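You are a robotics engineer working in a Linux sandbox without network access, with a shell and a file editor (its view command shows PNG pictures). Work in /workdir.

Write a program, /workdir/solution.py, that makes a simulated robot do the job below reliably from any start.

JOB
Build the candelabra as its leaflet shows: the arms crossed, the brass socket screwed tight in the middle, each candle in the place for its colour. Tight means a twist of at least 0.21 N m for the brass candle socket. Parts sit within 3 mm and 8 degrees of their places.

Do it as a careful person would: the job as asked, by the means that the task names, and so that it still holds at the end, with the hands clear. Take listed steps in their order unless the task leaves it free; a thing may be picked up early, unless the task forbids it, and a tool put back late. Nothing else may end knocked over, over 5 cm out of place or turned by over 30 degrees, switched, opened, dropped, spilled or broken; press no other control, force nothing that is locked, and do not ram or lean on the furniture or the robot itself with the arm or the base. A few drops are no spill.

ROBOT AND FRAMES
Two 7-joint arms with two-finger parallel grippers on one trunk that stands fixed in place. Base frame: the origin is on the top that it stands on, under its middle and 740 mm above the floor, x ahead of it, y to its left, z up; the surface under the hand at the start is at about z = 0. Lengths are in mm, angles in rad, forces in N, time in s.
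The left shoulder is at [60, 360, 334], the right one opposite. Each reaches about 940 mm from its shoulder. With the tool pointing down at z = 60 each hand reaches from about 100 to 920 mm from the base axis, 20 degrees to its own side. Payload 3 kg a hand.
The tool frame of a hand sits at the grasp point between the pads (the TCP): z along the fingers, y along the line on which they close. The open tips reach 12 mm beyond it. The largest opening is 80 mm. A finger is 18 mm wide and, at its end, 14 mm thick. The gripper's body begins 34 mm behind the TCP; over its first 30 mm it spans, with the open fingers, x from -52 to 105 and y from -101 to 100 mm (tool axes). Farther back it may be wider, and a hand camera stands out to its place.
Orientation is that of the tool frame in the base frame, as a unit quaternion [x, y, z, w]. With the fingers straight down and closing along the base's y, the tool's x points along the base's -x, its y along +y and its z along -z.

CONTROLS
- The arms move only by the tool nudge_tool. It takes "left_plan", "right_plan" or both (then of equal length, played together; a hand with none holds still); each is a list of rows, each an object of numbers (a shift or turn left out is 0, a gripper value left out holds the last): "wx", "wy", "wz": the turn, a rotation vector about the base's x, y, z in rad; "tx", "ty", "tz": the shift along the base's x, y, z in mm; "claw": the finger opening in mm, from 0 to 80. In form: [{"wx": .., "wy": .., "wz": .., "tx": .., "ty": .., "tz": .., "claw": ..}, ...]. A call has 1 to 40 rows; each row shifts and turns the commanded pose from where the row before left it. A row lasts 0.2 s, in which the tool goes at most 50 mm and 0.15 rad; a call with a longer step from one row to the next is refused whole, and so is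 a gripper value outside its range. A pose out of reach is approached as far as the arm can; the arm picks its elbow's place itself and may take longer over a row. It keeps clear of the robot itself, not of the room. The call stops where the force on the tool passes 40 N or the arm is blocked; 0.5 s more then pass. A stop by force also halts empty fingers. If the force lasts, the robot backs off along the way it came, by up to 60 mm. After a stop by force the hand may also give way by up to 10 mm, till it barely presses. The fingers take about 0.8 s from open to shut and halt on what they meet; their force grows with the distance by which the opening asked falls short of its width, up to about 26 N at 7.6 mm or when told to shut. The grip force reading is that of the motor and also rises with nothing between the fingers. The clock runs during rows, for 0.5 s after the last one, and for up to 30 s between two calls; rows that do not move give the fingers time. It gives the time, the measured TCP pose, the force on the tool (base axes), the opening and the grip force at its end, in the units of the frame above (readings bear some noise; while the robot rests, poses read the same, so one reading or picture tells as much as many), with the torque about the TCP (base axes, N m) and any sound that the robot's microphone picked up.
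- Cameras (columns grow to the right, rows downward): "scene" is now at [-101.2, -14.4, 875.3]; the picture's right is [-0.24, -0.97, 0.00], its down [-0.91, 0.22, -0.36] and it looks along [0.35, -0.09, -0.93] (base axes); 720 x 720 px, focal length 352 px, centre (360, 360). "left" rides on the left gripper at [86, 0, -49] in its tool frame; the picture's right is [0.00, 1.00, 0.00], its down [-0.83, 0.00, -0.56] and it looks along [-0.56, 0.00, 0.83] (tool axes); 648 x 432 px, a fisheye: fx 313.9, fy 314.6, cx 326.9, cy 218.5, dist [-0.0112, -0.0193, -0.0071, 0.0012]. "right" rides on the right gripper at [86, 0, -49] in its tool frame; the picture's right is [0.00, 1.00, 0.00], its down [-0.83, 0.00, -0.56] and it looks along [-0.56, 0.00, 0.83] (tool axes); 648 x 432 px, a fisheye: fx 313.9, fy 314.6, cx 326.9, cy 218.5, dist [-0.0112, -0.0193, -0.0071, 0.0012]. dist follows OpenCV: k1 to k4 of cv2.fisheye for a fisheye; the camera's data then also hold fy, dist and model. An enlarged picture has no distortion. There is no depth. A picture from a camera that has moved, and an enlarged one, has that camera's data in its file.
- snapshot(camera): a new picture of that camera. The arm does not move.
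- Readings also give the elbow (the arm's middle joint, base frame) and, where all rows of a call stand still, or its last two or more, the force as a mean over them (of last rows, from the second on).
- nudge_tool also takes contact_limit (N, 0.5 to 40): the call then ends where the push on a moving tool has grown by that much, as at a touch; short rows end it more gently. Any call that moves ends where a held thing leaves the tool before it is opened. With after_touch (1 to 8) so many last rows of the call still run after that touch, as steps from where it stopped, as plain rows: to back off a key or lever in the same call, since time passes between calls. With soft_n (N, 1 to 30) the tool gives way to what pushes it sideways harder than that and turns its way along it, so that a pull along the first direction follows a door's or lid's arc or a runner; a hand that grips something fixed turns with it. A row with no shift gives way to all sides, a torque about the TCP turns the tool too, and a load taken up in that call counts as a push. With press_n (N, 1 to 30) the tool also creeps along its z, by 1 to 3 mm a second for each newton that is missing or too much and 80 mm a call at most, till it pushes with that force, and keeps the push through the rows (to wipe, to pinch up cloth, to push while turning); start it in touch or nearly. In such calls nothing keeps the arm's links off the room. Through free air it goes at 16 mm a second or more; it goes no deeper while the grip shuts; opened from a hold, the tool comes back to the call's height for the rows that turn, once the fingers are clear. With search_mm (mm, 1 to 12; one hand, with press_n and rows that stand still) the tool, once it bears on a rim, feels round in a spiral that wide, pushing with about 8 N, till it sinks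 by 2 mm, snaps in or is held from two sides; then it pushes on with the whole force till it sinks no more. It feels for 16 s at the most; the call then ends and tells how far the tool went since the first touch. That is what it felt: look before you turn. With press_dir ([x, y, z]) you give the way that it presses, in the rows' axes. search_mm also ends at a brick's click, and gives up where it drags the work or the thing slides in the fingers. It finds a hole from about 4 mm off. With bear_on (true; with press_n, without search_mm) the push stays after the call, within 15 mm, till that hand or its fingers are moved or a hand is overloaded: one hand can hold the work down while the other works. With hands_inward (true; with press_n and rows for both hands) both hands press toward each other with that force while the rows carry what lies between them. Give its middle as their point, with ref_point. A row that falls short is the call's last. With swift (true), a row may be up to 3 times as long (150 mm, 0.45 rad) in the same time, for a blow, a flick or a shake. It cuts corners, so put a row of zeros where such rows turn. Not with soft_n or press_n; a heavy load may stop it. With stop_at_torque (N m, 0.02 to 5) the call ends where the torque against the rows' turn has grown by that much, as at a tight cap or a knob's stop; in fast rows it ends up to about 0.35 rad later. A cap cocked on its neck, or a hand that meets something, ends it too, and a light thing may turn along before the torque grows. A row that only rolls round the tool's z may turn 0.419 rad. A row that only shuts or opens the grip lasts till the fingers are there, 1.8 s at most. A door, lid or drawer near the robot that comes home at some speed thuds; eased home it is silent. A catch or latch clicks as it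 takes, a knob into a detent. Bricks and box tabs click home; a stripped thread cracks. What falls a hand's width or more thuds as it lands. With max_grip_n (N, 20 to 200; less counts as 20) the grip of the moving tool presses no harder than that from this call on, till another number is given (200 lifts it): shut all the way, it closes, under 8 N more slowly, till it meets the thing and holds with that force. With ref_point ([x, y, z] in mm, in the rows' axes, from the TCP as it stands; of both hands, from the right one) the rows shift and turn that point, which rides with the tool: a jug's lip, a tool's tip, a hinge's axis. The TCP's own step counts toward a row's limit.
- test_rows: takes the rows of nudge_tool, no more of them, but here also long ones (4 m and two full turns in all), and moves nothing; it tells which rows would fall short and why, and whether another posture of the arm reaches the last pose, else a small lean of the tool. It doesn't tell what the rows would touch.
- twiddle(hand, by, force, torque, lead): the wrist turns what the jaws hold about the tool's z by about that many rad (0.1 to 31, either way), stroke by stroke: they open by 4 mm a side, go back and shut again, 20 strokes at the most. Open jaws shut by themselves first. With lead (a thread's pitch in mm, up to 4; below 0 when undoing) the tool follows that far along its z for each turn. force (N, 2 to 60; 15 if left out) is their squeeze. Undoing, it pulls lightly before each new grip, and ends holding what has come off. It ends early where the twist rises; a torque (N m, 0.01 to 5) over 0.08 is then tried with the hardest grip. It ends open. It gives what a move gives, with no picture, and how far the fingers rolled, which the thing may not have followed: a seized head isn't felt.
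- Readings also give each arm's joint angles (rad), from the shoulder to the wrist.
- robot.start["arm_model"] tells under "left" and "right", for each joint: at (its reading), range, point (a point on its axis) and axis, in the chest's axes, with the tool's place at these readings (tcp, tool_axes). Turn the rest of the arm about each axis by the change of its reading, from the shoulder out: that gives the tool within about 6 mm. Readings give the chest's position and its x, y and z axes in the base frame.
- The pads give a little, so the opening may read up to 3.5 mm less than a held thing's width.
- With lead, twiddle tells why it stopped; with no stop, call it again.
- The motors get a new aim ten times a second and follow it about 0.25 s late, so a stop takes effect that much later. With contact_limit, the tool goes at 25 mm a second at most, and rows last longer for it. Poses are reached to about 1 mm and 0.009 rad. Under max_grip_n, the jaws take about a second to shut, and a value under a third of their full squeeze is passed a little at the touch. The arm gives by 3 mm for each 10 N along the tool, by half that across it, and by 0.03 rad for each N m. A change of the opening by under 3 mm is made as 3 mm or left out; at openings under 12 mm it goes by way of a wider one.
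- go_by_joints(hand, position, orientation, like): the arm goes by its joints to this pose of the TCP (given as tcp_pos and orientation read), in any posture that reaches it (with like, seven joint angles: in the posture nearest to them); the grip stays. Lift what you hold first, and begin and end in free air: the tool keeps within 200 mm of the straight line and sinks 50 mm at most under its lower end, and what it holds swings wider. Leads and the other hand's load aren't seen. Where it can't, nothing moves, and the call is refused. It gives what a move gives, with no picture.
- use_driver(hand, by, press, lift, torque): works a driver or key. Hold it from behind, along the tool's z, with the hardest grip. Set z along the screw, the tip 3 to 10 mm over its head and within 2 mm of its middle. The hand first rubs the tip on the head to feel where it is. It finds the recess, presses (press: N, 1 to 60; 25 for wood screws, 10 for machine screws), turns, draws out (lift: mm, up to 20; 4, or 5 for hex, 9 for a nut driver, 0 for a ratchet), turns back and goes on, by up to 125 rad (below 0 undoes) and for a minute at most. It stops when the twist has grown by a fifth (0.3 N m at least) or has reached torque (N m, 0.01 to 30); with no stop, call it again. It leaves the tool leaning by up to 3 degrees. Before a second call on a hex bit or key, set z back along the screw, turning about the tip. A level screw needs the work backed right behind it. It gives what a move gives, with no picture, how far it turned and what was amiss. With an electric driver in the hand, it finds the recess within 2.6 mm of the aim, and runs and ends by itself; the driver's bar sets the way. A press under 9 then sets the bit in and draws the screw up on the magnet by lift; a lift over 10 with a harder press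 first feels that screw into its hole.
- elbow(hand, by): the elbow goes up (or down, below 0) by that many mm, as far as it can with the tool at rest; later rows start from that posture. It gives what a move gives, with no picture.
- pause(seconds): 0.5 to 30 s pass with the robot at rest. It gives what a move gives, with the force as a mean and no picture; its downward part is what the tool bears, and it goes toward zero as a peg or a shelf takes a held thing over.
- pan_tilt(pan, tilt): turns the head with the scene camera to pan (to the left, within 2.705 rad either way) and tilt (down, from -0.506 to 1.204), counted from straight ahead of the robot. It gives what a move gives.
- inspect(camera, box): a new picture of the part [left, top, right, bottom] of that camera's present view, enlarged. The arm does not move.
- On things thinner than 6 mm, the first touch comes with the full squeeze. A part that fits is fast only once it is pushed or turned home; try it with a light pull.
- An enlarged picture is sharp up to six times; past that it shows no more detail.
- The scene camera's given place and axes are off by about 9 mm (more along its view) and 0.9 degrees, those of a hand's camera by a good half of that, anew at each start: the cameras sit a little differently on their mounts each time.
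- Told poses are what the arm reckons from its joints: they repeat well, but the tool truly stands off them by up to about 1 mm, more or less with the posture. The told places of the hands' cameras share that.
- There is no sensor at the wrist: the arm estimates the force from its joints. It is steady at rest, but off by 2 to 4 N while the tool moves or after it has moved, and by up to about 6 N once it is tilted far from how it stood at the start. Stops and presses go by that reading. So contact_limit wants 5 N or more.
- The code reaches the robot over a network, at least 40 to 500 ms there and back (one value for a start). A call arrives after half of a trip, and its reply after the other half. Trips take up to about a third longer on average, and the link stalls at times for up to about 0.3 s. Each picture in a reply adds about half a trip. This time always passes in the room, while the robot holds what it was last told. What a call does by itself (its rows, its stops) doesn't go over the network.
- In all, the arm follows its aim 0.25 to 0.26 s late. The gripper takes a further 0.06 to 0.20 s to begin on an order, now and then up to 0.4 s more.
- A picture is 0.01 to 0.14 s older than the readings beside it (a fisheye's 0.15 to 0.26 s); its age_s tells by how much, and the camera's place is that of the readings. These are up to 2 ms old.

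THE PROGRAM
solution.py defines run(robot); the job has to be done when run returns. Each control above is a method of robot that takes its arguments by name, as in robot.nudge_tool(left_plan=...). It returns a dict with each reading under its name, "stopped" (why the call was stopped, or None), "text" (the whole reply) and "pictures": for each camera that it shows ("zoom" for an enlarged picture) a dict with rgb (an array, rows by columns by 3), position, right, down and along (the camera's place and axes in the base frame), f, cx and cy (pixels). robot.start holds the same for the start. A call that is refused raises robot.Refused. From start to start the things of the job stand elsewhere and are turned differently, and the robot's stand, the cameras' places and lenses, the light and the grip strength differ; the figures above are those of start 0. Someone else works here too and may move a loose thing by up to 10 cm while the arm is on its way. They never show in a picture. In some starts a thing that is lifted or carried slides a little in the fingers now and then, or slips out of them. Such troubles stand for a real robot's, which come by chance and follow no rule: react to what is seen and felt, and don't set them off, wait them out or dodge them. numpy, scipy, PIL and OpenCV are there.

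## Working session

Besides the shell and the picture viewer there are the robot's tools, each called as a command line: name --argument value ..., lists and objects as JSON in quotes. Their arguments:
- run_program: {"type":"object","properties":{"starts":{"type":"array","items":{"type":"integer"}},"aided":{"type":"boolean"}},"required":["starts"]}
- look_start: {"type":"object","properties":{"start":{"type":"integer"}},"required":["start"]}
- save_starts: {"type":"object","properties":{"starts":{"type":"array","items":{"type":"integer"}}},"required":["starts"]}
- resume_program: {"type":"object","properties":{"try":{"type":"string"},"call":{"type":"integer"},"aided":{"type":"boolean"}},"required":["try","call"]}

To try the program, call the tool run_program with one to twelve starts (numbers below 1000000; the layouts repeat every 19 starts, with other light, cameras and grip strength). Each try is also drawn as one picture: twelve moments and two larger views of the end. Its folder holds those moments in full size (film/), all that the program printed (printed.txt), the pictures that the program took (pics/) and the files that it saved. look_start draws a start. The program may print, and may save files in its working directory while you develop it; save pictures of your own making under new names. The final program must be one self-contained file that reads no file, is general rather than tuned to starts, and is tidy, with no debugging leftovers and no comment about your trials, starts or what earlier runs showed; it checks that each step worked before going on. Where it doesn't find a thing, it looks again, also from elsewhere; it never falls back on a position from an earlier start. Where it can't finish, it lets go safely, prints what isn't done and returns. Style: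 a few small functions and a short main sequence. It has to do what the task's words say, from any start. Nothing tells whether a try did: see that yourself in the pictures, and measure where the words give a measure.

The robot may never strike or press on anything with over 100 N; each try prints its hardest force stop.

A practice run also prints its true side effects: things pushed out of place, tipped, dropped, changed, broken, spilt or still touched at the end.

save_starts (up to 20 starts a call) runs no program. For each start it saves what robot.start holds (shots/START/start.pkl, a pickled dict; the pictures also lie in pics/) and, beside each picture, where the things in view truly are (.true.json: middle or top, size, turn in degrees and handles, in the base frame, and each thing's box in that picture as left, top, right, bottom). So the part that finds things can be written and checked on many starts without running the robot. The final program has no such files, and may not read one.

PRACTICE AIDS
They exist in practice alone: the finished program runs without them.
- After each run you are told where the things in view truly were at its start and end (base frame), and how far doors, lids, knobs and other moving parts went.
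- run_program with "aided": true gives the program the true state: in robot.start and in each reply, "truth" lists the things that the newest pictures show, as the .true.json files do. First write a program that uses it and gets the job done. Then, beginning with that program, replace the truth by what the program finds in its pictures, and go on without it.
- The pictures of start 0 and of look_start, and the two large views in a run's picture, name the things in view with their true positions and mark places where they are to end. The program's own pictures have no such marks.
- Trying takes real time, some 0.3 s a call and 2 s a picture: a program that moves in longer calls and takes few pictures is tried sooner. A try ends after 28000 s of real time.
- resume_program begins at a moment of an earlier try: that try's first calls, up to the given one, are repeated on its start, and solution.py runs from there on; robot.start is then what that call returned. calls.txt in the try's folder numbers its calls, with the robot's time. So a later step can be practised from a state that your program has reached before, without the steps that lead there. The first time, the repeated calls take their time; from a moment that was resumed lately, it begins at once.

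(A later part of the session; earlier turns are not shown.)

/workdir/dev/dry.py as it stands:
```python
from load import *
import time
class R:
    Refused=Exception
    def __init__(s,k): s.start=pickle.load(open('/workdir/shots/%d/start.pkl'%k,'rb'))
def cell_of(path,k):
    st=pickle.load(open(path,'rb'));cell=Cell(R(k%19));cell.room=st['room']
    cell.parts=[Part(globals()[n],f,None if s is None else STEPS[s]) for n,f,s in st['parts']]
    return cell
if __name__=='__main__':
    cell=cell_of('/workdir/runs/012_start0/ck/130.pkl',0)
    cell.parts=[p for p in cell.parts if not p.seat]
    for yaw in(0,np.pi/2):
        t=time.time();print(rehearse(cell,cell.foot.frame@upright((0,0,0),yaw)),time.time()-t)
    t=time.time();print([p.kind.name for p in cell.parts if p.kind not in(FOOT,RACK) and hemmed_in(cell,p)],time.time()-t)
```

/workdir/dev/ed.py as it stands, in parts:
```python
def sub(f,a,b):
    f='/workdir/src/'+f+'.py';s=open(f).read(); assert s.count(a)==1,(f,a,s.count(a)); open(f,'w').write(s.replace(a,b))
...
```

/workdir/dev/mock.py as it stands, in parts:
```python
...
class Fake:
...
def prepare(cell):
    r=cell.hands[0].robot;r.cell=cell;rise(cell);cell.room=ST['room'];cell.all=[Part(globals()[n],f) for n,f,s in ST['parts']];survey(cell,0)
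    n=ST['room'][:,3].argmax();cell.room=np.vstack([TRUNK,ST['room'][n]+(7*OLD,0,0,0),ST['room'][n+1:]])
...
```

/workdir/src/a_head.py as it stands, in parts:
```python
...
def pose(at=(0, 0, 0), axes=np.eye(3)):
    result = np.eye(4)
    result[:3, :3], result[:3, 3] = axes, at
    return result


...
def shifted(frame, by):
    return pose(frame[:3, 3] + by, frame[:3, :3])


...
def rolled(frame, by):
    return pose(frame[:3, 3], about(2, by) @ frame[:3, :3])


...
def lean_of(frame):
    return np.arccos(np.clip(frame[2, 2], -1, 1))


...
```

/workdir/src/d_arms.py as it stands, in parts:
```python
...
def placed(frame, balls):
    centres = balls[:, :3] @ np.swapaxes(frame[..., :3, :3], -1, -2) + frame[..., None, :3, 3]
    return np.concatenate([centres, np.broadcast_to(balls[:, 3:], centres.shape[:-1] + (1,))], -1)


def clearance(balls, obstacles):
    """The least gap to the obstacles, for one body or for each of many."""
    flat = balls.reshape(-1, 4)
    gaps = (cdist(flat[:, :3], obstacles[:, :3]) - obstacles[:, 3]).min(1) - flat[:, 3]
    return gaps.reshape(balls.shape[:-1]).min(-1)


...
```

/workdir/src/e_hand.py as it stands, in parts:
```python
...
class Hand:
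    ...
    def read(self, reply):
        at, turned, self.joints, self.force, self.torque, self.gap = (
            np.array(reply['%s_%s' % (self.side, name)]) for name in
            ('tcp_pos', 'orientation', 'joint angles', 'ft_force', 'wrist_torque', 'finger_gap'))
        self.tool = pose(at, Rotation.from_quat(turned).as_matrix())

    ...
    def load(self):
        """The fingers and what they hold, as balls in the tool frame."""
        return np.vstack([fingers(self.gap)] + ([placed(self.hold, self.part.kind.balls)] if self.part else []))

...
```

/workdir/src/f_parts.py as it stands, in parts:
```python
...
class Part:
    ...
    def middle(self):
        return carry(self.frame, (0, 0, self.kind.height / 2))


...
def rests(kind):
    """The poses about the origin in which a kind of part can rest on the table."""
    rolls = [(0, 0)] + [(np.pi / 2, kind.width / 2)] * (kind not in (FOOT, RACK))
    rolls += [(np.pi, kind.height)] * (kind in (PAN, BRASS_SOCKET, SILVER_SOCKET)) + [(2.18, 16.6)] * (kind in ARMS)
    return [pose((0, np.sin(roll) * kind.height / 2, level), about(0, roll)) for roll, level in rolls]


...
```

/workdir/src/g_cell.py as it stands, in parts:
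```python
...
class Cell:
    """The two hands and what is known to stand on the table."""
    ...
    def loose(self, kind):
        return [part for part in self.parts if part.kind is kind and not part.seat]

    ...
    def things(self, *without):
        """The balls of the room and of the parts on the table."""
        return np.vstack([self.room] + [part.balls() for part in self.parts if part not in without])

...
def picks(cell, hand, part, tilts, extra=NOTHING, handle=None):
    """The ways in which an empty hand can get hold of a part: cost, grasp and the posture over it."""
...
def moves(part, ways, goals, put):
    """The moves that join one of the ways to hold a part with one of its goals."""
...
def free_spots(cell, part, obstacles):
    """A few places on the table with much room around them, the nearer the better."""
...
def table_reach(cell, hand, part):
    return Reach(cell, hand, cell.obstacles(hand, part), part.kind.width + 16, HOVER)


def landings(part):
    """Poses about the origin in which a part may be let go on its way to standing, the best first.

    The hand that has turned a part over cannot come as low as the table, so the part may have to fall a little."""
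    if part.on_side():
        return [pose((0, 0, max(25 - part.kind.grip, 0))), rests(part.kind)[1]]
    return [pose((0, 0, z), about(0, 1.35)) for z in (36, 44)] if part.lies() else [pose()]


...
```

```bash
cd /workdir; cat src/i_survey* src/j_calibrate*; cat dev/mock.py dev/wrap.py
```

```text
# ---------------------------------------------------------------- finding the things

def tints(view):
    rgb = cv2.GaussianBlur(view.rgb.astype(np.float32), (0, 0), 0.8) + 3
    return rgb / rgb.sum(2, keepdims=True)


def bare_table(view):
    """Marks the pixels that have the tint of the table top."""
    pixels, tint = view.project(grid((130, 400, 0), 10) + (270, 0, 0)), tints(view)
    x, y = pixels[view.shows(pixels)].astype(int).T
    return norm(tint - np.median(tint[y, x], 0), axis=2) < 0.075


def within(view, polygon):
    return cv2.fillConvexPoly(np.zeros(view.rgb.shape[:2], np.uint8), polygon.astype(np.int32), 1) > 0


def tint_within(view, polygon):
    """The tint of what stands out from the table inside an outline."""
    inside = within(view, polygon)
    thing = inside & ~bare_table(view)
    return np.median(tints(view)[thing if thing.sum() > 0.2 * inside.sum() else inside], 0)


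def hull(pixels):
    return cv2.convexHull(pixels.astype(np.float32))[:, 0]


def outline(view, kind, frame):
    return hull(view.project(carry(frame, kind.shape.edges(carry(inv(frame), view.eye))[0])))


def box_centre(points):
    return (points.min(0) + points.max(0)) / 2


def paint(mask, view, balls, value):
    for ball in balls:
        radius = ball[3] * view.pixels_per_mm(ball[:3])
        cv2.circle(mask, tuple(map(int, view.project(ball[:3]))), int(radius + 1), value, -1)


def blobs(cell, hand, view):
    """Outlines of what stands on the table, well in view, and is not known yet."""
    mask = (~bare_table(view)).astype(np.uint8)
    for part in cell.parts:
        paint(mask, view, part.balls() + (0, 0, 0, 3), 0)
    paint(mask, view, placed(view.told @ inv(hand.camera), np.vstack([hand.load(), PALM[:13]])) + (0, 0, 0, 2), 1)
    count, labels = cv2.connectedComponents(cv2.morphologyEx(mask, cv2.MORPH_CLOSE, np.ones((3, 3))))
    for label in range(1, count):
        pixels = np.argwhere(labels == label)[:, ::-1]
        points = view.on_level(hull(pixels), 15)
        steep = unit(view.eye - box_centre(points))[2] > 0.76
        if len(pixels) > 50 and view.shows(pixels).all() and steep and cdist(points, points).max() < 380:
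            yield hull(pixels)


def stances(kind):
    """For each way in which a kind of part can rest on the table: its poses about the origin."""
    size = np.ptp(kind.balls[:, :3], axis=0).max() + kind.width
    for rest in rests(kind):
        if abs(rest[2, 2]) < 0.9:
            yaws = np.arange(0, 2 * np.pi, (5 if kind.keyed else 9) / size)
        else:
            yaws = np.arange(0, np.pi, 5 / size) if kind.keyed and kind is not FOOT else [0]
        yield [upright((0, 0, 0), yaw) @ rest for yaw in yaws]


def guesses(view, blob, kind):
    """The poses of a kind of part in which its outline is much like the blob."""
    rated, level, area = [], min(kind.height / 2, 30), cv2.contourArea(blob)
    middle = view.on_level(box_centre(blob), level)
    for frames in stances(kind):
        for frame in frames:
            frame = shifted(frame, middle * (1, 1, 0))
            shape = outline(view, kind, frame)
            if not 0.3 < area / cv2.contourArea(shape) < 3.5:
                break
            common = cv2.intersectConvexConvex(blob, shape + box_centre(blob) - box_centre(shape))[0]
            rated.append((common / (area + cv2.contourArea(shape) - common),
                          shifted(frame, middle - view.on_level(box_centre(shape), level))))
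    best = max([likeness for likeness, _ in rated] + [0.5])
    return [frame for likeness, frame in rated if likeness > best - 0.15]


def fit_foot(shape, frame, view, reach=35, step=1.5):
    """Finds the foot near a frame, with a camera that may sit well off its told place."""
    return fit(shape, [frame], view, grid((reach, reach, 0), step), (9, 9, 9, 0.015, 0.015, 0), blur_mm=step / 1.5, coarse=(2.5, 1.8, 1.3))


def identify(hand, overview, blob, kinds):
    """Enlarges a blob and tells which part it is, if any."""
    points, tint = overview.on_level(blob, 15), tint_within(overview, blob)
    size = cdist(points, points).max()
    view, best, part, reach = None, 0.33, None, 10 + 0.06 * size
    for kind in kinds:
        unlike = norm(tint - kind.tint)
        frames = guesses(overview, blob, kind) if unlike < 0.13 else []
        if frames:
            view = view or hand.look(box_centre(points), size / 2 + 20)
            frame, seen = fit_foot(BASE, frames[0], view) if kind is FOOT else fit(
                kind.shape, frames, view, grid((reach, reach, 0), reach / 11), (3, 3, 4, 0, 0, 0.1), blur_mm=reach / 15)
            if seen - 2 * unlike > best:
                level = min(rests(kind), key=lambda rest: abs(rest - frame)[2, 2])[2, 3]
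                best, part = seen - 2 * unlike, Part(kind, pose(view.on_level(view.project(frame[:3, 3]), level), frame[:3, :3]))
    return part


def candles_in(hand, rack):
    """Finds the candles in the rack's holes and tells them by the tints at their tops."""
    view = hand.look(carry(rack.frame, (0, 0, 50)), 135)
    for x in np.arange(-2, 3) * 46:
        frame, seen = measure(TAPER, rack.frame @ pose((x, 0, 5)), view, (2, 2, 0), (1, 1, 0.5, 0, 0, 0))
        top = tints(view)[within(view, hull(view.project(carry(frame, np.vstack([ring(7, z)[0] for z in (65, 80)])))))]
        for kind in CANDLES:
            if seen > 0.2 and (norm(top - kind.tint, axis=1) < 0.05).sum() > 0.6 * len(top):
                yield Part(kind, frame)


def scan(cell, hand, kinds):
    """Adds the parts of these kinds that the hand's camera shows and that are still missing."""
    def note(part):
        if part and part.kind in cell.missing() and all(norm(part.middle() - known.middle()) > 15 for known in cell.parts):
            cell.parts.append(part)

    view = hand.overview()
    for blob in list(blobs(cell, hand, view)):
        note(identify(hand, view, blob, kinds))
    for rack in cell.loose(RACK):
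        if set(CANDLES) & set(cell.missing()) and unit(view.eye - rack.middle())[2] > 0.76:
            for candle in candles_in(hand, rack):
                note(candle)


def vantages(cell, hands, targets):
    """Takes the hands in turn to poses from which they look down on the targets."""
    for off, hand in product(np.roll((0, -1.1, 1.1), max(cell.setbacks - 1, 0)), hands):
        for target in targets(hand):
            camera = pose(axes=pointing(hand.heading_to(target) + off, -0.35)) @ hand.camera
            if visit(cell, hand, pose(target - 460 * camera[:3, 2], camera[:3, :3]) @ inv(hand.camera)):
                yield hand


def whole_table(hand):
    return np.array([(400, 200, 0), (330, 500, 0), (180, 130, 0)]) * (1, SIDES[hand.side], 1)


def survey(cell, kinds):
    """Looks over the table till no part of these kinds is missing."""
    stands = islice(vantages(cell, cell.ready_first(), whole_table), 10)
    while set(kinds) & set(cell.missing()):
        hand = next(stands, None)
        if hand is None:
            raise Setback('could not find: ' + ', '.join(kind.name for kind in cell.missing() if kind in kinds))
        scan(cell, hand, kinds)


def find_leaflet(cell):
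    """Finds the leaflet, which leans toward the wall, and makes both obstacles."""
    frames = [upright(at + (480, 0, 0), yaw) for at in grid((120, 480, 0), 60) for yaw in (-0.05, 0, 0.05)]
    for hand in vantages(cell, cell.hands, whole_table):
        view = hand.overview()
        shown = [frame for frame in frames if view.shows(view.project(carry(frame, LEAFLET.lines[0][:60]))).all()]
        frame, seen = fit(LEAFLET, shown or frames, view, grid((32, 32, 0), 4), (10, 10, 1, 0, 0.02, 0.05), blur_mm=3)
        if seen > 0.7:
            face = [(14, y, -8) + share * SLANT for y in np.linspace(-198, 198, 16) for share in np.linspace(0.05, 0.97, 12)]
            wall = (frame[0, 3] + 182 + FAR, 0, 0, FAR)
            cell.room = np.vstack([TRUNK, wall, placed(frame, np.insert(face, 3, 20, 1))])
            return
    raise Setback('could not find the leaflet')


def track_foot(cell):
    """Finds the foot anew near where it stood."""
    foot = cell.foot
    for hand in vantages(cell, cell.ready_first(), lambda hand: [foot.frame[:3, 3]]):
        frame, seen = fit_foot(BASE, foot.frame, hand.look(foot.frame[:3, 3], 190), 115, 2.2)
        if seen > 0.22:
            cell.site_ready = cell.site_ready and norm((frame - foot.frame)[:2, 3]) < 6
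            return cell.put_foot(frame)
    raise Setback('could not find the foot')


def orient_stem(cell):
    """Measures how the square stem is turned."""
    foot = cell.foot
    for hand in lookouts(cell, foot.middle()):
        view = hand.look(carry(foot.frame, (0, 0, 125)), 18)
        frame, seen = measure(STEM, foot.frame, view, (2.8, 2.8, 0), (1, 1, 0.5, 0, 0, 0.1), np.arange(-0.8, 0.8, 0.1))
        if seen > 0.3:
            return cell.put_foot(frame)
    raise Setback('could not tell how the foot is turned')


def orient_arm(cell, hand, arm):
    """Measures how a seated arm is turned; the foot is taken to turn with the long one. Tells whether it was seen."""
    view = hand.look(arm.middle(), 125)
    view.cover = np.vstack([part.balls() for part in cell.built() if part is not arm])
    frame, seen = measure(arm.kind.shape, arm.frame, view, (2.8, 2.8, 0), (1, 1, 0.5, 0, 0, 0.1), np.arange(-1.56, 1.57, 0.02), 1.4)
    if seen > 0.25 and arm.kind is LONG_ARM:
        cell.put_foot(rolled(cell.foot.frame, difference(arm.frame, frame)[5]))
    elif seen > 0.25:
        arm.frame = upright(arm.frame[:3, 3], yaw_of(frame))
    return seen > 0.25


def orient(cell):
    """Measures how the candelabra is turned."""
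    arms = [arm for arm in map(cell.seated, STEPS) if arm and arm.kind.keyed]
    if not arms:
        return orient_stem(cell)
    if not any(all(orient_arm(cell, hand, arm) for arm in arms) for hand in lookouts(cell, cell.foot.middle())):
        raise Setback('could not tell how the arms are turned')
# ---------------------------------------------------------------- calibrating the cameras

def best_mount(hand, foot, sights):
    """The camera's mount and the foot's place that agree best with the sightings of the foot."""
    marks = np.array([(0, 0, 8), (0, 0, 130)])

    def misfit(x):
        errors = [x[:3] / 6, x[3:6] / 0.01, (x[6:] - foot[:2, 3]) / 20]
        for told, sighted in sights:
            seen = carry(sighted, marks)
            miss = carry(inv(told @ pose(x[:3], turn(x[3:6]))), marks + (*x[6:], 0)) - seen
            errors.append((miss - 0.8 * unit(seen) * (miss * unit(seen)).sum(1, keepdims=True)).ravel() / 0.25)
        return np.concatenate(errors)

    x = least_squares(misfit, np.r_[difference(np.eye(4), hand.mount), foot[:2, 3]], loss='soft_l1', x_scale='jac').x
    return pose(x[:3], turn(x[3:6])), upright((*x[6:], 0), yaw_of(foot))


def calibrate(cell, hand):
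    """Looks at the foot from several sides to learn how the camera sits on the hand."""
    foot, sights = cell.foot, []
    stands = [(0, 290, 0), (1.3, 180, 0), (1.2, 225, 70), (-1.2, 225, -50), (-1.3, 180, 0), (0, 180, 0),
              (0.7, 300, 0), (-0.7, 300, 0), (0.6, 190, 0), (-0.6, 190, 0), (2, 200, 0), (-2, 200, 0)]
    for tilt, (off, height, ahead) in product((0, -0.35, 0.35), stands):
        axes = pointing(hand.heading_to(foot.middle()) + off, tilt)
        if len(sights) < 6 and visit(cell, hand, pose(foot.frame[:3, 3] - axes @ (ahead, 0, height), axes)):
            view = hand.look(foot.middle(), 100)
            found, seen = fit_foot(Compound((BASE, 0), (THREAD, 0)), foot.frame, view)
            if seen < 0.3 or sights[1:] and norm((found - foot.frame)[:2, 3]) > 7:
                raise Setback('the foot is not where it was')
            sights.append((view.told, inv(view.frame) @ found))
            hand.mount, foot.frame = best_mount(hand, foot.frame, sights)
    if len(sights) < 4:
        raise Setback('too few sights of the foot')
"""kinematic dry run: python mock.py run_dir ..."""
import glob,sys,pickle,numpy as np
np.set_printoptions(suppress=True,precision=2,linewidth=170)
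for f in sorted(glob.glob('/workdir/src/*.py')): exec(compile(open(f).read(),f,'exec'),globals())
import time,json,builtins
class Refused(Exception): pass
CORE=np.vstack([chain((0,-77.3,-54),(0,77.3,-54),17,13),[(76.5,0,-68.4,18)],chain((-33.9,-7,-51.7),(-33.9,7,-51.7),10,2)])
class Fake:
    Refused=Refused
    def __init__(s,k):
        s.start=pickle.load(open('/workdir/shots/%d/start.pkl'%(k%19),'rb'));s.t=0;s.n=0;s.oracle=0;s.hits=[];s.turned=0
        s.q={h:np.array(s.start[h+'_joint angles']) for h in SIDES};s.gap={h:80. for h in SIDES}
        s.tool={h:pose(s.start[h+'_tcp_pos'],Rotation.from_quat(s.start[h+'_orientation']).as_matrix()) for h in SIDES}
    def reply(s,stopped=None):
        s.n+=1;r=dict(stopped=stopped,text='')
        for h in SIDES: r.update({h+'_tcp_pos':s.tool[h][:3,3],h+'_orientation':Rotation.from_matrix(s.tool[h][:3,:3]).as_quat(),h+'_joint angles':s.q[h],h+'_ft_force':[0,0,0],h+'_wrist_torque':[0,0,0],h+'_finger_gap':s.gap[h]})
        return r
    def check(s,h,tool,q,what):
        c=s.cell;hand=next(x for x in c.hands if x.side==h)
        body=np.vstack([forward(h,q)[1],placed(tool,PALM)])
        g=clearance(body,np.vstack([TABLE,c.things(hand.part,c.handled),c.other(hand).body()]))
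        if g<0: s.hits.append((s.n,what,round(float(g)),tool[:3,3].round(),[p.kind.name for p in c.parts if clearance(body,p.balls())<0],int(clearance(body[:,None],np.vstack([TABLE,c.things(hand.part,c.handled),c.other(hand).body()])).argmin())))
    def go_by_joints(s,hand,position,orientation,like):
        like=np.array(like)
        for q in np.linspace(s.q[hand],like,8): s.check(hand,forward(hand,q)[0],q,'joints')
        s.t+=1.8+abs(like-s.q[hand]).max()*.9;s.q[hand]=like;s.tool[hand]=pose(position,Rotation.from_quat(orientation).as_matrix());return s.reply()
    def nudge_tool(s,left_plan=None,right_plan=None,**k):
        h='left' if left_plan else 'right';T=s.tool[h];stop=None
        for r in left_plan or right_plan:
            d=np.array([r.get(c,0) for c in('tx','ty','tz','wx','wy','wz')]);assert norm(d[:3])<=50 and norm(d[3:])<=.15,d
            T=pose(T[:3,3]+d[:3],turn(d[3:])@T[:3,:3]);s.t+=.2
            if 'claw' in r: s.gap[h]=r['claw'] or s.gripped(h);s.t+=.7
            if 'stop_at_torque' in k:
                s.turned-=d[5]
                if s.turned>25: stop='torque';break
        qs=inverse(h,T)
        if not len(qs): s.hits.append((s.n,'unreachable',0))
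        else:
            q=posture(h,T,TABLE,s.q[h])[0]
            if q is None or abs(q-s.q[h]).max()>1 and 'stop_at_torque' not in k and abs(yaw_of(T@inv(s.tool[h])))<.3: s.hits.append((s.n,'jump',s.q[h].round(2),None if q is None else q.round(2)));q=qs[abs(qs-s.q[h]).max(1).argmin()]
            s.q[h]=q
        s.tool[h]=T;s.check(h,T,s.q[h],'nudge');s.t+=1;return s.reply(stop)
    def gripped(s,h): return min(s.cell.parts,key=lambda p:p is not s.cell.handled).kind.width-1
    def pause(s,seconds): s.t+=seconds+.5;return s.reply()
    def test_rows(s,left_plan=None,right_plan=None):
        s.oracle+=1;s.t+=.3;h='left' if left_plan else 'right';r=(left_plan or right_plan)[0];d=np.array([r[c] for c in('tx','ty','tz','wx','wy','wz')])
        T=s.tool[h];T=pose(T[:3,3]+d[:3],turn(d[3:])@T[:3,:3]);B=placed(T,CORE);B=B[B[:,2]<330]
        bad=len(B) and (cdist(B[:,:2],[(63.2,353.7),(63.2,-353.7)])-B[:,3:]).min()<107.8
        return dict(text='no clear posture' if bad else '')
def locate(cell,hand,part): pass
def measure_peg(cell,hand,seat,yaw): hand.robot.t+=6;return upright(cell.place(seat)[:3,3],yaw)
def sighted(hand,kind,place): return place
def orient(cell):
    if not next(lookouts(cell,cell.foot.middle()),None): raise Setback('no lookout')
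def track_foot(cell):
    if not next(vantages(cell,cell.ready_first(),lambda hand:[cell.foot.frame[:3,3]]),None): raise Setback('no vantage')
def survey(cell,kinds): cell.parts+=[p for p in cell.all if p not in cell.parts]
def prepare(cell):
    r=cell.hands[0].robot;r.cell=cell;rise(cell);cell.room=ST['room'];cell.all=[Part(globals()[n],f) for n,f,s in ST['parts']];survey(cell,0)
    n=ST['room'][:,3].argmax();cell.room=np.vstack([TRUNK,ST['room'][n]+(7*OLD,0,0,0),ST['room'][n+1:]])
_sa=set_aside
def set_aside(cell,part,*a):
    was=part.frame[:2,3];_sa(cell,part,*a);print('  aside',part.kind.name,was.round(),'->',part.frame[:2,3].round(),'lies' if part.lies() else '')
_dr=drag
def drag(cell,part): print('  drag');_dr(cell,part)
_re=rehearse
def rehearse(cell,foot):
    c=_re(cell,foot);print('  rehearse',foot[:2,3].round(),round(yaw_of(foot),2),round(c,2));return c
_po=put_on
def put_on(cell,move,seat): _po(cell,move,seat);LOG.append('%s%.1f'%(move.hand.side[0],move.cost))
_ps=plan_stroke
def plan_stroke(cell,socket):
    m=_ps(cell,socket);print('  stroke',m and (m.hand.side,round(difference(socket.frame,m.goal)[5],2),round(m.cost,1)));return m
if __name__=='__main__':
    for a in sys.argv[1:]:
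        k=int(a.split('start')[1]);paths=sorted(glob.glob('/workdir/runs/%s/ck/*.pkl'%a),key=lambda p:int(p.split('/')[-1][:-4]))
        ST=pickle.load(open(paths[-1] if a.startswith('012') else paths[0],'rb'));LOG=[];OLD=a<'016'
        print('==',a);r=Fake(k);t=time.process_time();run(r)
        print('  ',' '.join(LOG));print('   sim %d s, calls %d, oracle %d, cpu %d s'%(r.t,r.n,r.oracle,time.process_time()-t),'hits',*[h for h in r.hits if h[1]!='jump'][:8],sep='\n      ')
"""development wrapper: loads src/, logs calls and fits"""
import glob,time,pickle,os,traceback,numpy as np,cv2
np.set_printoptions(suppress=True,precision=2,linewidth=220)
G={'__name__':'sol'}
import sys,types
mod=types.ModuleType('sol');sys.modules['sol']=mod;G=mod.__dict__
for f in sorted(glob.glob('/workdir/src/*.py')): exec(compile(open(f).read(),f,'exec'),G)
S=types.SimpleNamespace(n=0,t=0,out=None,t0=time.time(),views=0,fits=[])
def say(*a):
    if S.out is None: S.out=open('log.txt','w')
    print('%4d %6.1f|'%(S.n,S.t),*a,file=S.out,flush=True)
class Robot:
    def __init__(s,robot): s.r=robot;s.start=robot.start;s.Refused=robot.Refused
    def __getattr__(s,name):
        def call(**k):
            if S.t>S.cap: raise Capped()
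            side=k.get('hand') or next((h for h in('left','right') if h+'_plan' in k),None) or getattr(s,'last')
            s.__dict__['last']=side
            d={a:(np.round(b,2).tolist() if isinstance(b,(list,float)) else b) for a,b in k.items() if not a.endswith('_plan') and a not in('hand','orientation','like')}
            if side and side+'_plan' in k:
                P=k[side+'_plan'];d['rows']=len(P);d['by']=np.array([sum(r.get(c,0) for r in P) for c in('tx','ty','tz','wx','wy','wz')])
                if any('claw' in r for r in P): d['claw']=[round(r['claw'],1) for r in P if 'claw' in r][-1]
            try: r=getattr(s.r,name)(**k)
            except s.r.Refused as e: S.n+=1;say(name,side,d,'REFUSED',e);raise
            S.n+=1;S.t=r.get('time',S.t)
            for p in (r.get('pictures') or {}).values(): p['n']=S.n
            extra=[l for l in r['text'].split('\n') if l and not l.startswith(('left_','right_','chest','head','time','left joints allow','right joints allow'))]
            if name=='test_rows':
                if 'no clear posture' in r['text']: say('oracle no',side[0],d['by'])
                return r
            extra=[l for l in extra if not (r['stopped'] and l in str(r['stopped']))]
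            if name in('inspect','snapshot') or name=='pause' and k['seconds']<1: return r
            if 'time' in r and side: say(name[:5],side[0],' '.join('%s=%s'%kv for kv in d.items()),'->',r[side+'_tcp_pos'],'F',r[side+'_ft_force'],'T',r[side+'_wrist_torque'],'gap',r[side+'_finger_gap'],r[side+'_finger_force'],
                ('q %s'%np.array(r[side+'_joint angles'])) if name in('go_by_joints','twiddle') else '',('STOPPED '+str(r['stopped']).replace('the force on the tool changed by as much as was asked; the commanded pose now lies on the row\'s line, as far along as the tool got','contact')) if r['stopped'] else '',' / '.join(extra))
            else: say(name,side,d,' / '.join(extra)[:300])
            return r
        return call
    last=None
V=G['View'];init=V.__init__
def vinit(s,p,m): init(s,p,m);s.n=p.get('n',0);s.picture=p
V.__init__=vinit
def draw(view,shape,frame,name):
    im=view.rgb.copy()
    for u in G['model_edges'](shape,frame,view)[2]: cv2.circle(im,(int(u[0]*16),int(u[1]*16)),20,(0,255,0),-1,cv2.LINE_AA,4)
    cv2.putText(im,'%d %s'%(view.n,name),(5,28),0,.9,(255,255,0),2);os.makedirs('ov',exist_ok=True);S.views+=1
    cv2.imwrite('ov/%04d_%d.jpg'%(view.n,S.views),im[...,::-1])
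def describe(T): return '%s yaw %.3f lean %.3f'%(T[:3,3],G['yaw_of'](T),G['lean_of'](T))
def keep(tag,view,**k):
    p={a:b for a,b in view.picture.items() if a!='rgb'};p['jpg']=cv2.imencode('.jpg',view.rgb,[1,95,cv2.IMWRITE_JPEG_SAMPLING_FACTOR,cv2.IMWRITE_JPEG_SAMPLING_FACTOR_444])[1]
    with open('log.pkl','ab') as f: pickle.dump(dict(tag=tag,pic=p,frame=view.frame,cover=view.cover,**k),f)
class Capped(Exception): pass
S.cap=2100
def guarded(main):
    def run(robot):
        try: main(Robot(robot))
        except Exception: say(traceback.format_exc());print(traceback.format_exc()[-150:])
        finally: say('real',round(time.time()-S.t0),'cpu',round(time.process_time()))
    return run
def trace():
    fit0,refine0=G['fit'],G['refine'];depth=[0]
    names={id(v.shape):k for k,v in G.items() if isinstance(v,G['Kind'])}
    def caller():
        f=sys._getframe(2)
        while f.f_code.co_name in('measure','<listcomp>','<genexpr>'): f=f.f_back
        return f.f_code.co_name
    def fit(shape,frames,view,*a,**k):
        depth[0]+=1;T,s=fit0(shape,frames,view,*a,**k);depth[0]-=1;c=caller();name=names.get(id(shape),'peg');S.best=max(S.best,s) if c=='identify' else 0
        if c not in QUIET:
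            say('   fit',c,name,'pic',view.n,describe(T),'moved',T[:3,3]-frames[0][:3,3],'seen %.2f'%s);draw(view,shape,T,'%s %s %.2f'%(c,name,s));keep(c,view,name=name,T=T,guess=frames[0],seen=s)
        return T,s
    def refine(shape,frame,views,*a,**k):
        T,s=refine0(shape,frame,views,*a,**k)
        if not depth[0]:
            c=caller();name=names.get(id(shape),'peg')
            if c not in QUIET: say('   refine',c,name,describe(T),'moved',T[:3,3]-frame[:3,3],'seen %.2f'%s);draw(views[-1],shape,T,'%s %s %.2f'%(c,name,s));keep(c+'_near',views[-1],name=name,T=T,guess=frame,seen=s)
        return T,s
    G['fit'],G['refine']=fit,refine
QUIET={'identify'}
def _identify(hand,overview,blob,kinds,f=G['identify']):
    p=f(hand,overview,blob,kinds);tint=G['tint_within'](overview,blob)
    say('   blob',overview.on_level(G['box_centre'](blob),15)[:2],tint,p and (p.kind.name,describe(p.frame),'%.2f'%S.best));S.best=0;return p
G['identify']=_identify;S.best=0
import builtins
def _print(*a):
    say('PRINT',*a)
    if not a[0].startswith('Setback'): builtins.print(' '.join(map(str,a))[:110])
G['print']=_print
trace()

def checkpoint(cell,tag=''):
    os.makedirs('ck',exist_ok=True);names={v:k for k,v in G.items() if isinstance(v,G['Kind'])}
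    st=dict(n=S.n,tag=tag,room=cell.room,parts=[(names[p.kind],p.frame,G['STEPS'].index(p.seat) if p.seat else None) for p in cell.parts],
      hands=[dict(mount=h.mount,aim=h.aim,lens=h.lens,camera=h.camera,hold=h.hold,part=None if h.part is None else cell.parts.index(h.part)) for h in cell.hands])
    for h in st['hands']: h['lens']={**h['lens'],'rgb':np.broadcast_to(np.uint8(0),(432,648,3))[:,:,:0].copy()}
    pickle.dump(st,open('ck/%d.pkl'%S.n,'wb'));say('CHECKPOINT',S.n,tag)
def restore(robot,run,n):
    st=pickle.load(open(glob.glob('/workdir/runs/%s*/ck/%d.pkl'%(run,n))[0],'rb'));S.n=st['n']
    start=dict(robot.start)
    if 'left_tcp_pos' not in start: start=robot.r.pause(seconds=.5);S.n+=1
    robot.start={**start,'pictures':{s:h['lens'] for s,h in zip(G['SIDES'],st['hands'])}}
    cell=G['Cell'](robot);cell.room=st['room'];cell.parts=[G['Part'](G[k],f,None if s is None else G['STEPS'][s]) for k,f,s in st['parts']]
    for h,d in zip(cell.hands,st['hands']):
        h.__dict__.update(d);h.part=None if d['part'] is None else cell.parts[d['part']]
    return cell

def _tw(view,polygon,f=G['tint_within']):
    t=f(view,polygon)
    if sys._getframe(1).f_code.co_name=='candles_in': say('   tint',t)
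    return t
G['tint_within']=_tw

def traced(name,text):
    f=G[name]
    def g(*a,**k):
        say(name.upper(),text(*a,**k));return f(*a,**k)
    G[name]=g
traced('fill',lambda cell,seat:'%d %s'%(G['STEPS'].index(seat),seat.kind.name))
traced('screw',lambda *a:'');traced('recover',lambda *a:'');traced('withdraw',lambda *a:'')
traced('set_aside',lambda cell,part,*a:'%s %s'%(part.kind.name,describe(part.frame)))
traced('take',lambda cell,m:'%s %s cost %.1f at %s -> %s'%(m.hand.side,m.part.kind.name,m.cost,m.part.frame[:2,3],m.goal[:3,3]))
def _mr(cell,f=G['make_room']):
    checkpoint(cell,'surveyed');f(cell)
G['make_room']=_mr
def _re(cell,foot,f=G['rehearse']):
    c=f(cell,foot);say('   rehearse',describe(foot),'%.2f'%c);return c
G['rehearse']=_re
```

```bash
cd /workdir/dev; cat t23.py ed.py; ls ../runs | tr '\n' ' '; cat > t30.py <<'E'
import sys
exec(open('mock.py').read().split("if __name__")[0])
a=sys.argv[1];k=int(a.split('start')[1]);paths=sorted(glob.glob('/workdir/runs/%s/ck/*.pkl'%a),key=lambda p:int(p.split('/')[-1][:-4]))
ST=pickle.load(open(paths[0],'rb'));LOG=[];OLD=a<'016'
r=Fake(k);cell=Cell(r);prepare(cell)
part=cell.loose(BRASS_SOCKET)[0];print(part.frame)
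for h in cell.hands:
    w=picks(cell,h,part,TILTS)
    for c,g,q in w:
        T=part.frame@g;print(h.side,round(c,1),T[:3,3],T[:3,2],'z.axis',(T[:3,2]@part.frame[:3,2]).round(2))
    for landing in landings(part):
        print(landing[:3,3],lean_of(landing))
        for spot in list(free_spots(cell,part,cell.things(part)))[:4]:
            goals=[rolled(shifted(landing,spot),yaw) for yaw in HEADINGS]
            print(spot,[round(clearance(placed(g,part.kind.balls),cell.things(part))) for g in goals[::6]],[round(m.cost,1) for m in moves(part,w,goals,table_reach(cell,h,part))][:10])
E
python t30.py 019_start36
```

```text
from dry import *
def cellk(a):
    path=sorted(glob.glob('/workdir/runs/%s/ck/*.pkl'%a),key=lambda p:int(p.split('/')[-1][:-4]))[0];c=cell_of(path,int(a.split('start')[1]))
    for h in c.hands: h.joints=PARKED;h.tool=forward(h.side,PARKED)[0]
    return c
def ht(T):
    return round(np.arctan2(T[0,1]*-1,T[1,1]),2),round(np.arcsin(np.clip(T[2,0],-1,1))*-1,2)
if __name__=='__main__':
  for a,kind in(('017_start8',ROUND_BEAD),('017_start14',SHORT_ARM),('017_start7',LONG_ARM),('017_start3',LONG_ARM)):
    c=cellk(a);p=c.loose(kind)[0];print(a,p.frame[:2,3],yaw_of(p.frame))
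    for h in c.hands:
        for cost,g,q in sorted(picks(c,h,p,TILTS),key=lambda x:x[0])[:6]:
            T=p.frame@g;tool,arm=forward(h.side,q);ob=np.vstack([TABLE,c.obstacles(h)])
            print(' ',h.side,round(cost,1),ht(T),q,'room %.0f own %.0f'%(clearance(np.vstack([arm,placed(tool,PALM)]),ob),own_room(h.side,tool,arm)))
def sub(f,a,b):
    f='/workdir/src/'+f+'.py';s=open(f).read(); assert s.count(a)==1,(f,a,s.count(a)); open(f,'w').write(s.replace(a,b))
def cut(f,a,b,new):
    f='/workdir/src/'+f+'.py';s=open(f).read(); i=s.index(a); j=s.index(b,i) if b else len(s); open(f,'w').write(s[:i]+new+s[j:])
002_start0 003_start0 003_start13 003_start3 003_start7 004_start0 005_start0 006_start0 007_start0 008_start0 009_start0 010_start0 011_start0 011_start1 011_start17 011_start4 012_start0 012_start5 013_start0 014_start0 015_start11 015_start16 015_start2 015_start5 015_start6 015_start9 016_start0 016_start1 016_start2 016_start3 017_start1 017_start10 017_start12 017_start14 017_start3 017_start4 017_start7 017_start8 018_start0 018_start11 019_start19 019_start21 019_start22 019_start27 019_start29 019_start32 019_start34 019_start36 019_start37 020_start0 020_start1 020_start10 020_start11 020_start2 020_start3 020_start4 020_start5 020_start6 020_start7 020_start8 020_start9 [[ -0.    -0.13  -0.99 313.58]
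 [  0.    -0.99   0.13  16.25]
 [ -1.     0.     0.    15.  ]
 [  0.     0.     0.     1.  ]]
right 0.3 [287.79  19.59  18.  ] [-0.  0. -1.] z.axis -0.0
right 0.9 [288.53  19.49  17.91] [-0.25  0.03 -0.97] z.axis 0.25
right 1.6 [289.22  19.4   17.63] [-0.48  0.06 -0.88] z.axis 0.48
right 0.9 [287.06  19.68  17.91] [ 0.25 -0.03 -0.97] z.axis -0.25
right 0.2 [287.79  19.59  18.  ] [-0.  0. -1.] z.axis -0.0
right 0.8 [287.06  19.68  17.91] [ 0.25 -0.03 -0.97] z.axis -0.25
right 0.7 [288.53  19.49  17.91] [-0.25  0.03 -0.97] z.axis 0.25
right 2.3 [289.22  19.4   17.63] [-0.48  0.06 -0.88] z.axis 0.48
[0. 0. 0.] 0.0
[290 -20   0] [44, 44, 44, 44] []
[290  60   0] [43, 43, 43, 43] []
[210  60   0] [48, 48, 48, 48] []
[250 120   0] [54, 54, 54, 54] []
[ 0. 20. 15.] 1.5707963267948966
[290 -20   0] [40, 10, 33, 46] []
[290  60   0] [40, 38, 63, 64] []
[210  60   0] [41, 40, 18, 18] []
[250 120   0] [50, 53, 32, 23] []
left 0.4 [287.79  19.59  18.  ] [-0.  0. -1.] z.axis -0.0
left 0.9 [288.53  19.49  17.91] [-0.25  0.03 -0.97] z.axis 0.25
left 1.6 [289.22  19.4   17.63] [-0.48  0.06 -0.88] z.axis 0.48
left 1.3 [287.06  19.68  17.91] [ 0.25 -0.03 -0.97] z.axis -0.25
left 1.5 [286.37  19.77  17.63] [ 0.48 -0.06 -0.88] z.axis -0.48
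left 3.4 [285.88  19.84  17.29] [ 0.64 -0.08 -0.76] z.axis -0.64
left 0.1 [287.79  19.59  18.  ] [-0.  0. -1.] z.axis -0.0
left 1.2 [287.06  19.68  17.91] [ 0.25 -0.03 -0.97] z.axis -0.25
left 0.6 [288.53  19.49  17.91] [-0.25  0.03 -0.97] z.axis 0.25
left 2.2 [289.22  19.4   17.63] [-0.48  0.06 -0.88] z.axis 0.48
[0. 0. 0.] 0.0
[290 -20   0] [44, 44, 44, 44] []
[290  60   0] [43, 43, 43, 43] []
[210  60   0] [48, 48, 48, 48] []
[250 120   0] [54, 54, 54, 54] []
[ 0. 20. 15.] 1.5707963267948966
[290 -20   0] [40, 10, 33, 46] []
[290  60   0] [40, 38, 63, 64] []
[210  60   0] [41, 40, 18, 18] []
[250 120   0] [50, 53, 32, 23] []
```

```bash
cd /workdir/dev; python - <<'E'
from ed import *
sub('g_cell',"return [pose((0, 0, max(25 - part.kind.grip, 0))), rests(part.kind)[1]]","return [pose((0, 0, max(25 - part.kind.grip, 0))), shifted(part.frame, -part.middle() * (1, 1, 0))]")
E
export OMP_NUM_THREADS=1 OPENBLAS_NUM_THREADS=1
(timeout 560 python -u mock.py 019_start36 019_start34 019_start21 019_start19 019_start32 > m1.txt 2>&1 &) ; timeout 560 python -u mock.py 019_start37 019_start22 019_start29 019_start27 > m2.txt 2>&1; sleep 20; cat m1.txt m2.txt
```

```text
== 019_start36
  rehearse [155. -64.] 0.0 inf
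  rehearse [155. -64.] 1.57 5.35
  rehearse [250. -80.] 0.0 3.26
  rehearse [250. 100.] 0.0 2.5
  aside foot [155. -64.] -> [250. 100.] 
  rehearse [250. 100.] 0.52 3.36
  rehearse [250. 100.] 2.09 2.82
  aside long bead [166. 248.] -> [190. -80.] 
  aside round bead [186. 185.] -> [450.  20.] 
  aside drip pan [ 197. -289.] -> [ 270. -100.] 
  drag
  aside brass socket [314.  16.] -> [414. -84.] lies
  aside brass socket [414. -84.] -> [250. -23.] lies
  aside brass socket [250. -23.] -> [390. -40.] 
Setback: no clear way for the left arm
Setback: no clear way for the left arm
Setback: no clear way for the left arm
  aside long arm [ 66. 123.] -> [170. -40.] 
  stroke ('right', np.float64(-2.88), np.float64(4.8))
  aside drip pan [ 253. -455.] -> [ 310. -140.] 
   l2.5 l2.7 r1.7 l3.8 r4.9 r1.3 r0.5 r3.2 l1.4 l3.8 r4.1 r3.1 l1.3 l2.6 r3.4 r1.4 r1.1 r1.2 r1.6 r1.0
   sim 1335 s, calls 508, oracle 123, cpu 194 s
      hits
      (130, 'nudge', -3, array([ 66., 123.,  59.]), [], 3)
      (131, 'joints', -3, array([ 66., 123.,  59.]), [], 3)
      (131, 'joints', -3, array([335.,  12., 132.]), ['foot'], 22)
      (141, 'nudge', 0, array([170., -40.,  64.]), [], 2)
      (142, 'nudge', 0, array([170., -40.,  64.]), [], 2)
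      (143, 'joints', 0, array([170., -40.,  64.]), [], 2)
== 019_start34
  rehearse [297.  46.] 0.0 1.2
  rehearse [297.  46.] 1.57 1.0
  aside round bead [185. 416.] -> [530.  80.] 
  aside drip pan [ 139. -254.] -> [ 350. -280.] 
  aside brass socket [472. 558.] -> [570.  20.] 
  aside silver socket [ 204. -298.] -> [ 170. -120.] 
  aside silver socket [185.  61.] -> [550. 320.] 
  stroke ('left', np.float64(-2.88), np.float64(4.8))
   l1.0 r3.1 r0.3 r2.7 l1.9 l0.7 l2.2 r1.6 r1.6 r2.2 r4.0 r1.5 l1.4 l1.3 l0.6 r1.8 r0.5 l2.0 r1.4 l2.4
   sim 1109 s, calls 420, oracle 112, cpu 43 s
      hits
== 019_start21
  rehearse [362.  15.] 0.0 0.9
  rehearse [362.  15.] 1.57 1.0
  aside brass collar [178. 452.] -> [570. 400.] 
  aside drip pan [ 372. -368.] -> [ 410. -300.] 
  aside brass socket [301. 380.] -> [ 390. -198.] lies
  aside brass socket [ 390. -198.] -> [ 390. -200.] 
  aside silver socket [545.  62.] -> [ 390. -380.] 
  stroke ('left', np.float64(-2.88), np.float64(4.6))
== 019_start37
  rehearse [ 437. -111.] 0.0 1.33
  rehearse [ 437. -111.] 1.57 1.1
  aside long arm [113. -47.] -> [210.  60.] 
  drag
  aside drip pan [ 175. -382.] -> [ 275. -332.] 
  aside drip pan [ 412. -256.] -> [550. 160.] 
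  aside brass socket [435. 350.] -> [435. 399.] lies
  aside brass socket [435. 399.] -> [430. 400.] 
  aside silver socket [ 338. -123.] -> [ 230. -100.] 
  stroke ('left', np.float64(-2.88), np.float64(4.5))
   l0.2 r0.8 r3.3 r1.7 l1.1 l0.3 l0.9 l0.4 r1.5 l2.2 r3.4 r0.7 r1.3 l0.9 r1.8 r1.2 r0.7 r0.3 l0.8 r0.9
   sim 1131 s, calls 430, oracle 119, cpu 48 s
      hits
== 019_start22
  rehearse [220.  61.] 0.0 4.58
  rehearse [220.  61.] 1.57 2.02
  drag
  aside long arm [167. 332.] -> [267. 382.] 
  aside brass collar [374. 447.] -> [430.  80.] 
  aside drip pan [ 109. -232.] -> [ 330. -140.] 
  aside brass socket [388. 385.] -> [363. 195.] lies
  aside brass socket [363. 195.] -> [ 410. -100.] 
  aside silver socket [ 213. -297.] -> [ 370. -300.] 
  stroke ('right', np.float64(-2.88), np.float64(4.5))
   l2.0 l4.3 l4.1 r0.9 r0.7 r0.4 r0.3 r1.0 l1.5 r4.9 l3.9 r1.2 r1.2 l3.1 l1.0 l3.1 r2.0 l1.7 r1.3 l1.8
   sim 1197 s, calls 452, oracle 111, cpu 48 s
      hits
      (307, 'nudge', -2, array([146., -99.,  59.]), [], 2)
      (308, 'joints', -2, array([146., -99.,  59.]), [], 2)
== 019_start29
  rehearse [ 195. -192.] 0.0 inf
  rehearse [ 195. -192.] 1.57 inf
  rehearse [ 270. -140.] 0.0 1.26
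  aside foot [ 195. -192.] -> [ 270. -140.] 
  rehearse [ 270. -140.] 0.26 1.4
  rehearse [ 270. -140.] 1.83 1.84
  drag
  aside drip pan [  92. -465.] -> [ 192. -565.] 
  aside brass socket [542.  17.] -> [550. 300.] 
  aside silver socket [ 320. -211.] -> [550. -80.] 
  stroke ('left', np.float64(-2.88), np.float64(4.5))
  aside drip pan [ 192. -565.] -> [290.  80.] 
  aside silver socket [ 264. -412.] -> [270.  80.] 
   l0.3 r4.3 l1.6 l0.7 r3.6 l0.8 l0.3 r1.8 l3.0 l4.1 l2.3 l0.5 l1.3 r2.0 l1.8 l1.6 l1.7 l1.2 l0.6 l1.4
   sim 1179 s, calls 445, oracle 117, cpu 51 s
      hits
      (247, 'nudge', -8, array([146., -39.,  59.]), [], 2)
      (248, 'joints', -8, array([146., -39.,  59.]), [], 2)
      (248, 'joints', -1, array([169., -43.,  73.]), [], 2)
      (248, 'joints', -8, array([191., -46.,  87.]), ['brass socket'], 29)
      (248, 'joints', -7, array([212., -48., 102.]), ['brass socket'], 29)
== 019_start27
  rehearse [168.  55.] 0.0 inf
  rehearse [168.  55.] 1.57 3.09
  aside long bead [165. 295.] -> [470. 400.] 
  aside round bead [ 6. 89.] -> [310. -80.] 
  aside short arm [249. 160.] -> [510. 280.] 
  aside brass collar [118. 113.] -> [370. -20.] 
  aside drip pan [ 85. -65.] -> [ 290. -160.] 
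  aside brass socket [227. 326.] -> [470. 200.] 
  stroke ('right', np.float64(-2.88), np.float64(5.5))
   l2.5 l2.5 l2.4 l2.8 l2.7 l2.3 r2.1 r3.5 l4.9 l5.9 r4.8 r1.9 l2.3 l3.5 l1.5 r2.3 l6.2 r0.9 r1.2 r2.2
   sim 1270 s, calls 480, oracle 117, cpu 94 s
      hits
```

```bash
cd /workdir/runs; ls 019_start36; grep -rl "cb foot" --include=*.txt . | head; cat ../dev/m1.txt | tail -32; grep -h "SET_ASIDE foot" */log.txt | head; grep -l "SET_ASIDE foot" */log.txt
```

```text
calls.txt
ck
film
film.png
log.pkl
log.txt
ov
pics
printed.txt
solution.py
      (131, 'joints', -3, array([ 66., 123.,  59.]), [], 3)
      (131, 'joints', -3, array([335.,  12., 132.]), ['foot'], 22)
      (141, 'nudge', 0, array([170., -40.,  64.]), [], 2)
      (142, 'nudge', 0, array([170., -40.,  64.]), [], 2)
      (143, 'joints', 0, array([170., -40.,  64.]), [], 2)
== 019_start34
  rehearse [297.  46.] 0.0 1.2
  rehearse [297.  46.] 1.57 1.0
  aside round bead [185. 416.] -> [530.  80.] 
  aside drip pan [ 139. -254.] -> [ 350. -280.] 
  aside brass socket [472. 558.] -> [570.  20.] 
  aside silver socket [ 204. -298.] -> [ 170. -120.] 
  aside silver socket [185.  61.] -> [550. 320.] 
  stroke ('left', np.float64(-2.88), np.float64(4.8))
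   l1.0 r3.1 r0.3 r2.7 l1.9 l0.7 l2.2 r1.6 r1.6 r2.2 r4.0 r1.5 l1.4 l1.3 l0.6 r1.8 r0.5 l2.0 r1.4 l2.4
   sim 1109 s, calls 420, oracle 112, cpu 43 s
      hits
== 019_start21
  rehearse [362.  15.] 0.0 0.9
  rehearse [362.  15.] 1.57 1.0
  aside brass collar [178. 452.] -> [570. 400.] 
  aside drip pan [ 372. -368.] -> [ 410. -300.] 
  aside brass socket [301. 380.] -> [ 390. -198.] lies
  aside brass socket [ 390. -198.] -> [ 390. -200.] 
  aside silver socket [545.  62.] -> [ 390. -380.] 
  stroke ('left', np.float64(-2.88), np.float64(4.6))
   r0.4 r0.5 l0.8 l0.7 l0.7 l1.0 l0.3 l1.6 r1.1 r2.0 r5.4 l1.1 l0.7 l0.7 r3.1 r1.4 l1.5 l1.4 l0.7 r0.9
   sim 1107 s, calls 417, oracle 106, cpu 34 s
      hits
      (149, 'nudge', -5, array([156., -92.,  59.]), [], 2)
      (150, 'joints', -5, array([156., -92.,  59.]), [], 2)
== 019_start19
 149  167.7| SET_ASIDE foot [272.97 -44.73   0.15] yaw -0.074 lean 0.000
 116  169.3| SET_ASIDE foot [167.69  55.79   0.  ] yaw -0.332 lean 0.000
 181  196.3| SET_ASIDE foot [ 195.76 -194.14    0.  ] yaw -0.663 lean 0.000
 113  124.0| SET_ASIDE foot [ 145.03 -103.83    0.  ] yaw 0.254 lean 0.000
 132  199.8| SET_ASIDE foot [154.84 -66.04   0.  ] yaw 0.096 lean 0.000
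018_start11/log.txt
019_start27/log.txt
019_start29/log.txt
019_start32/log.txt
019_start36/log.txt
```

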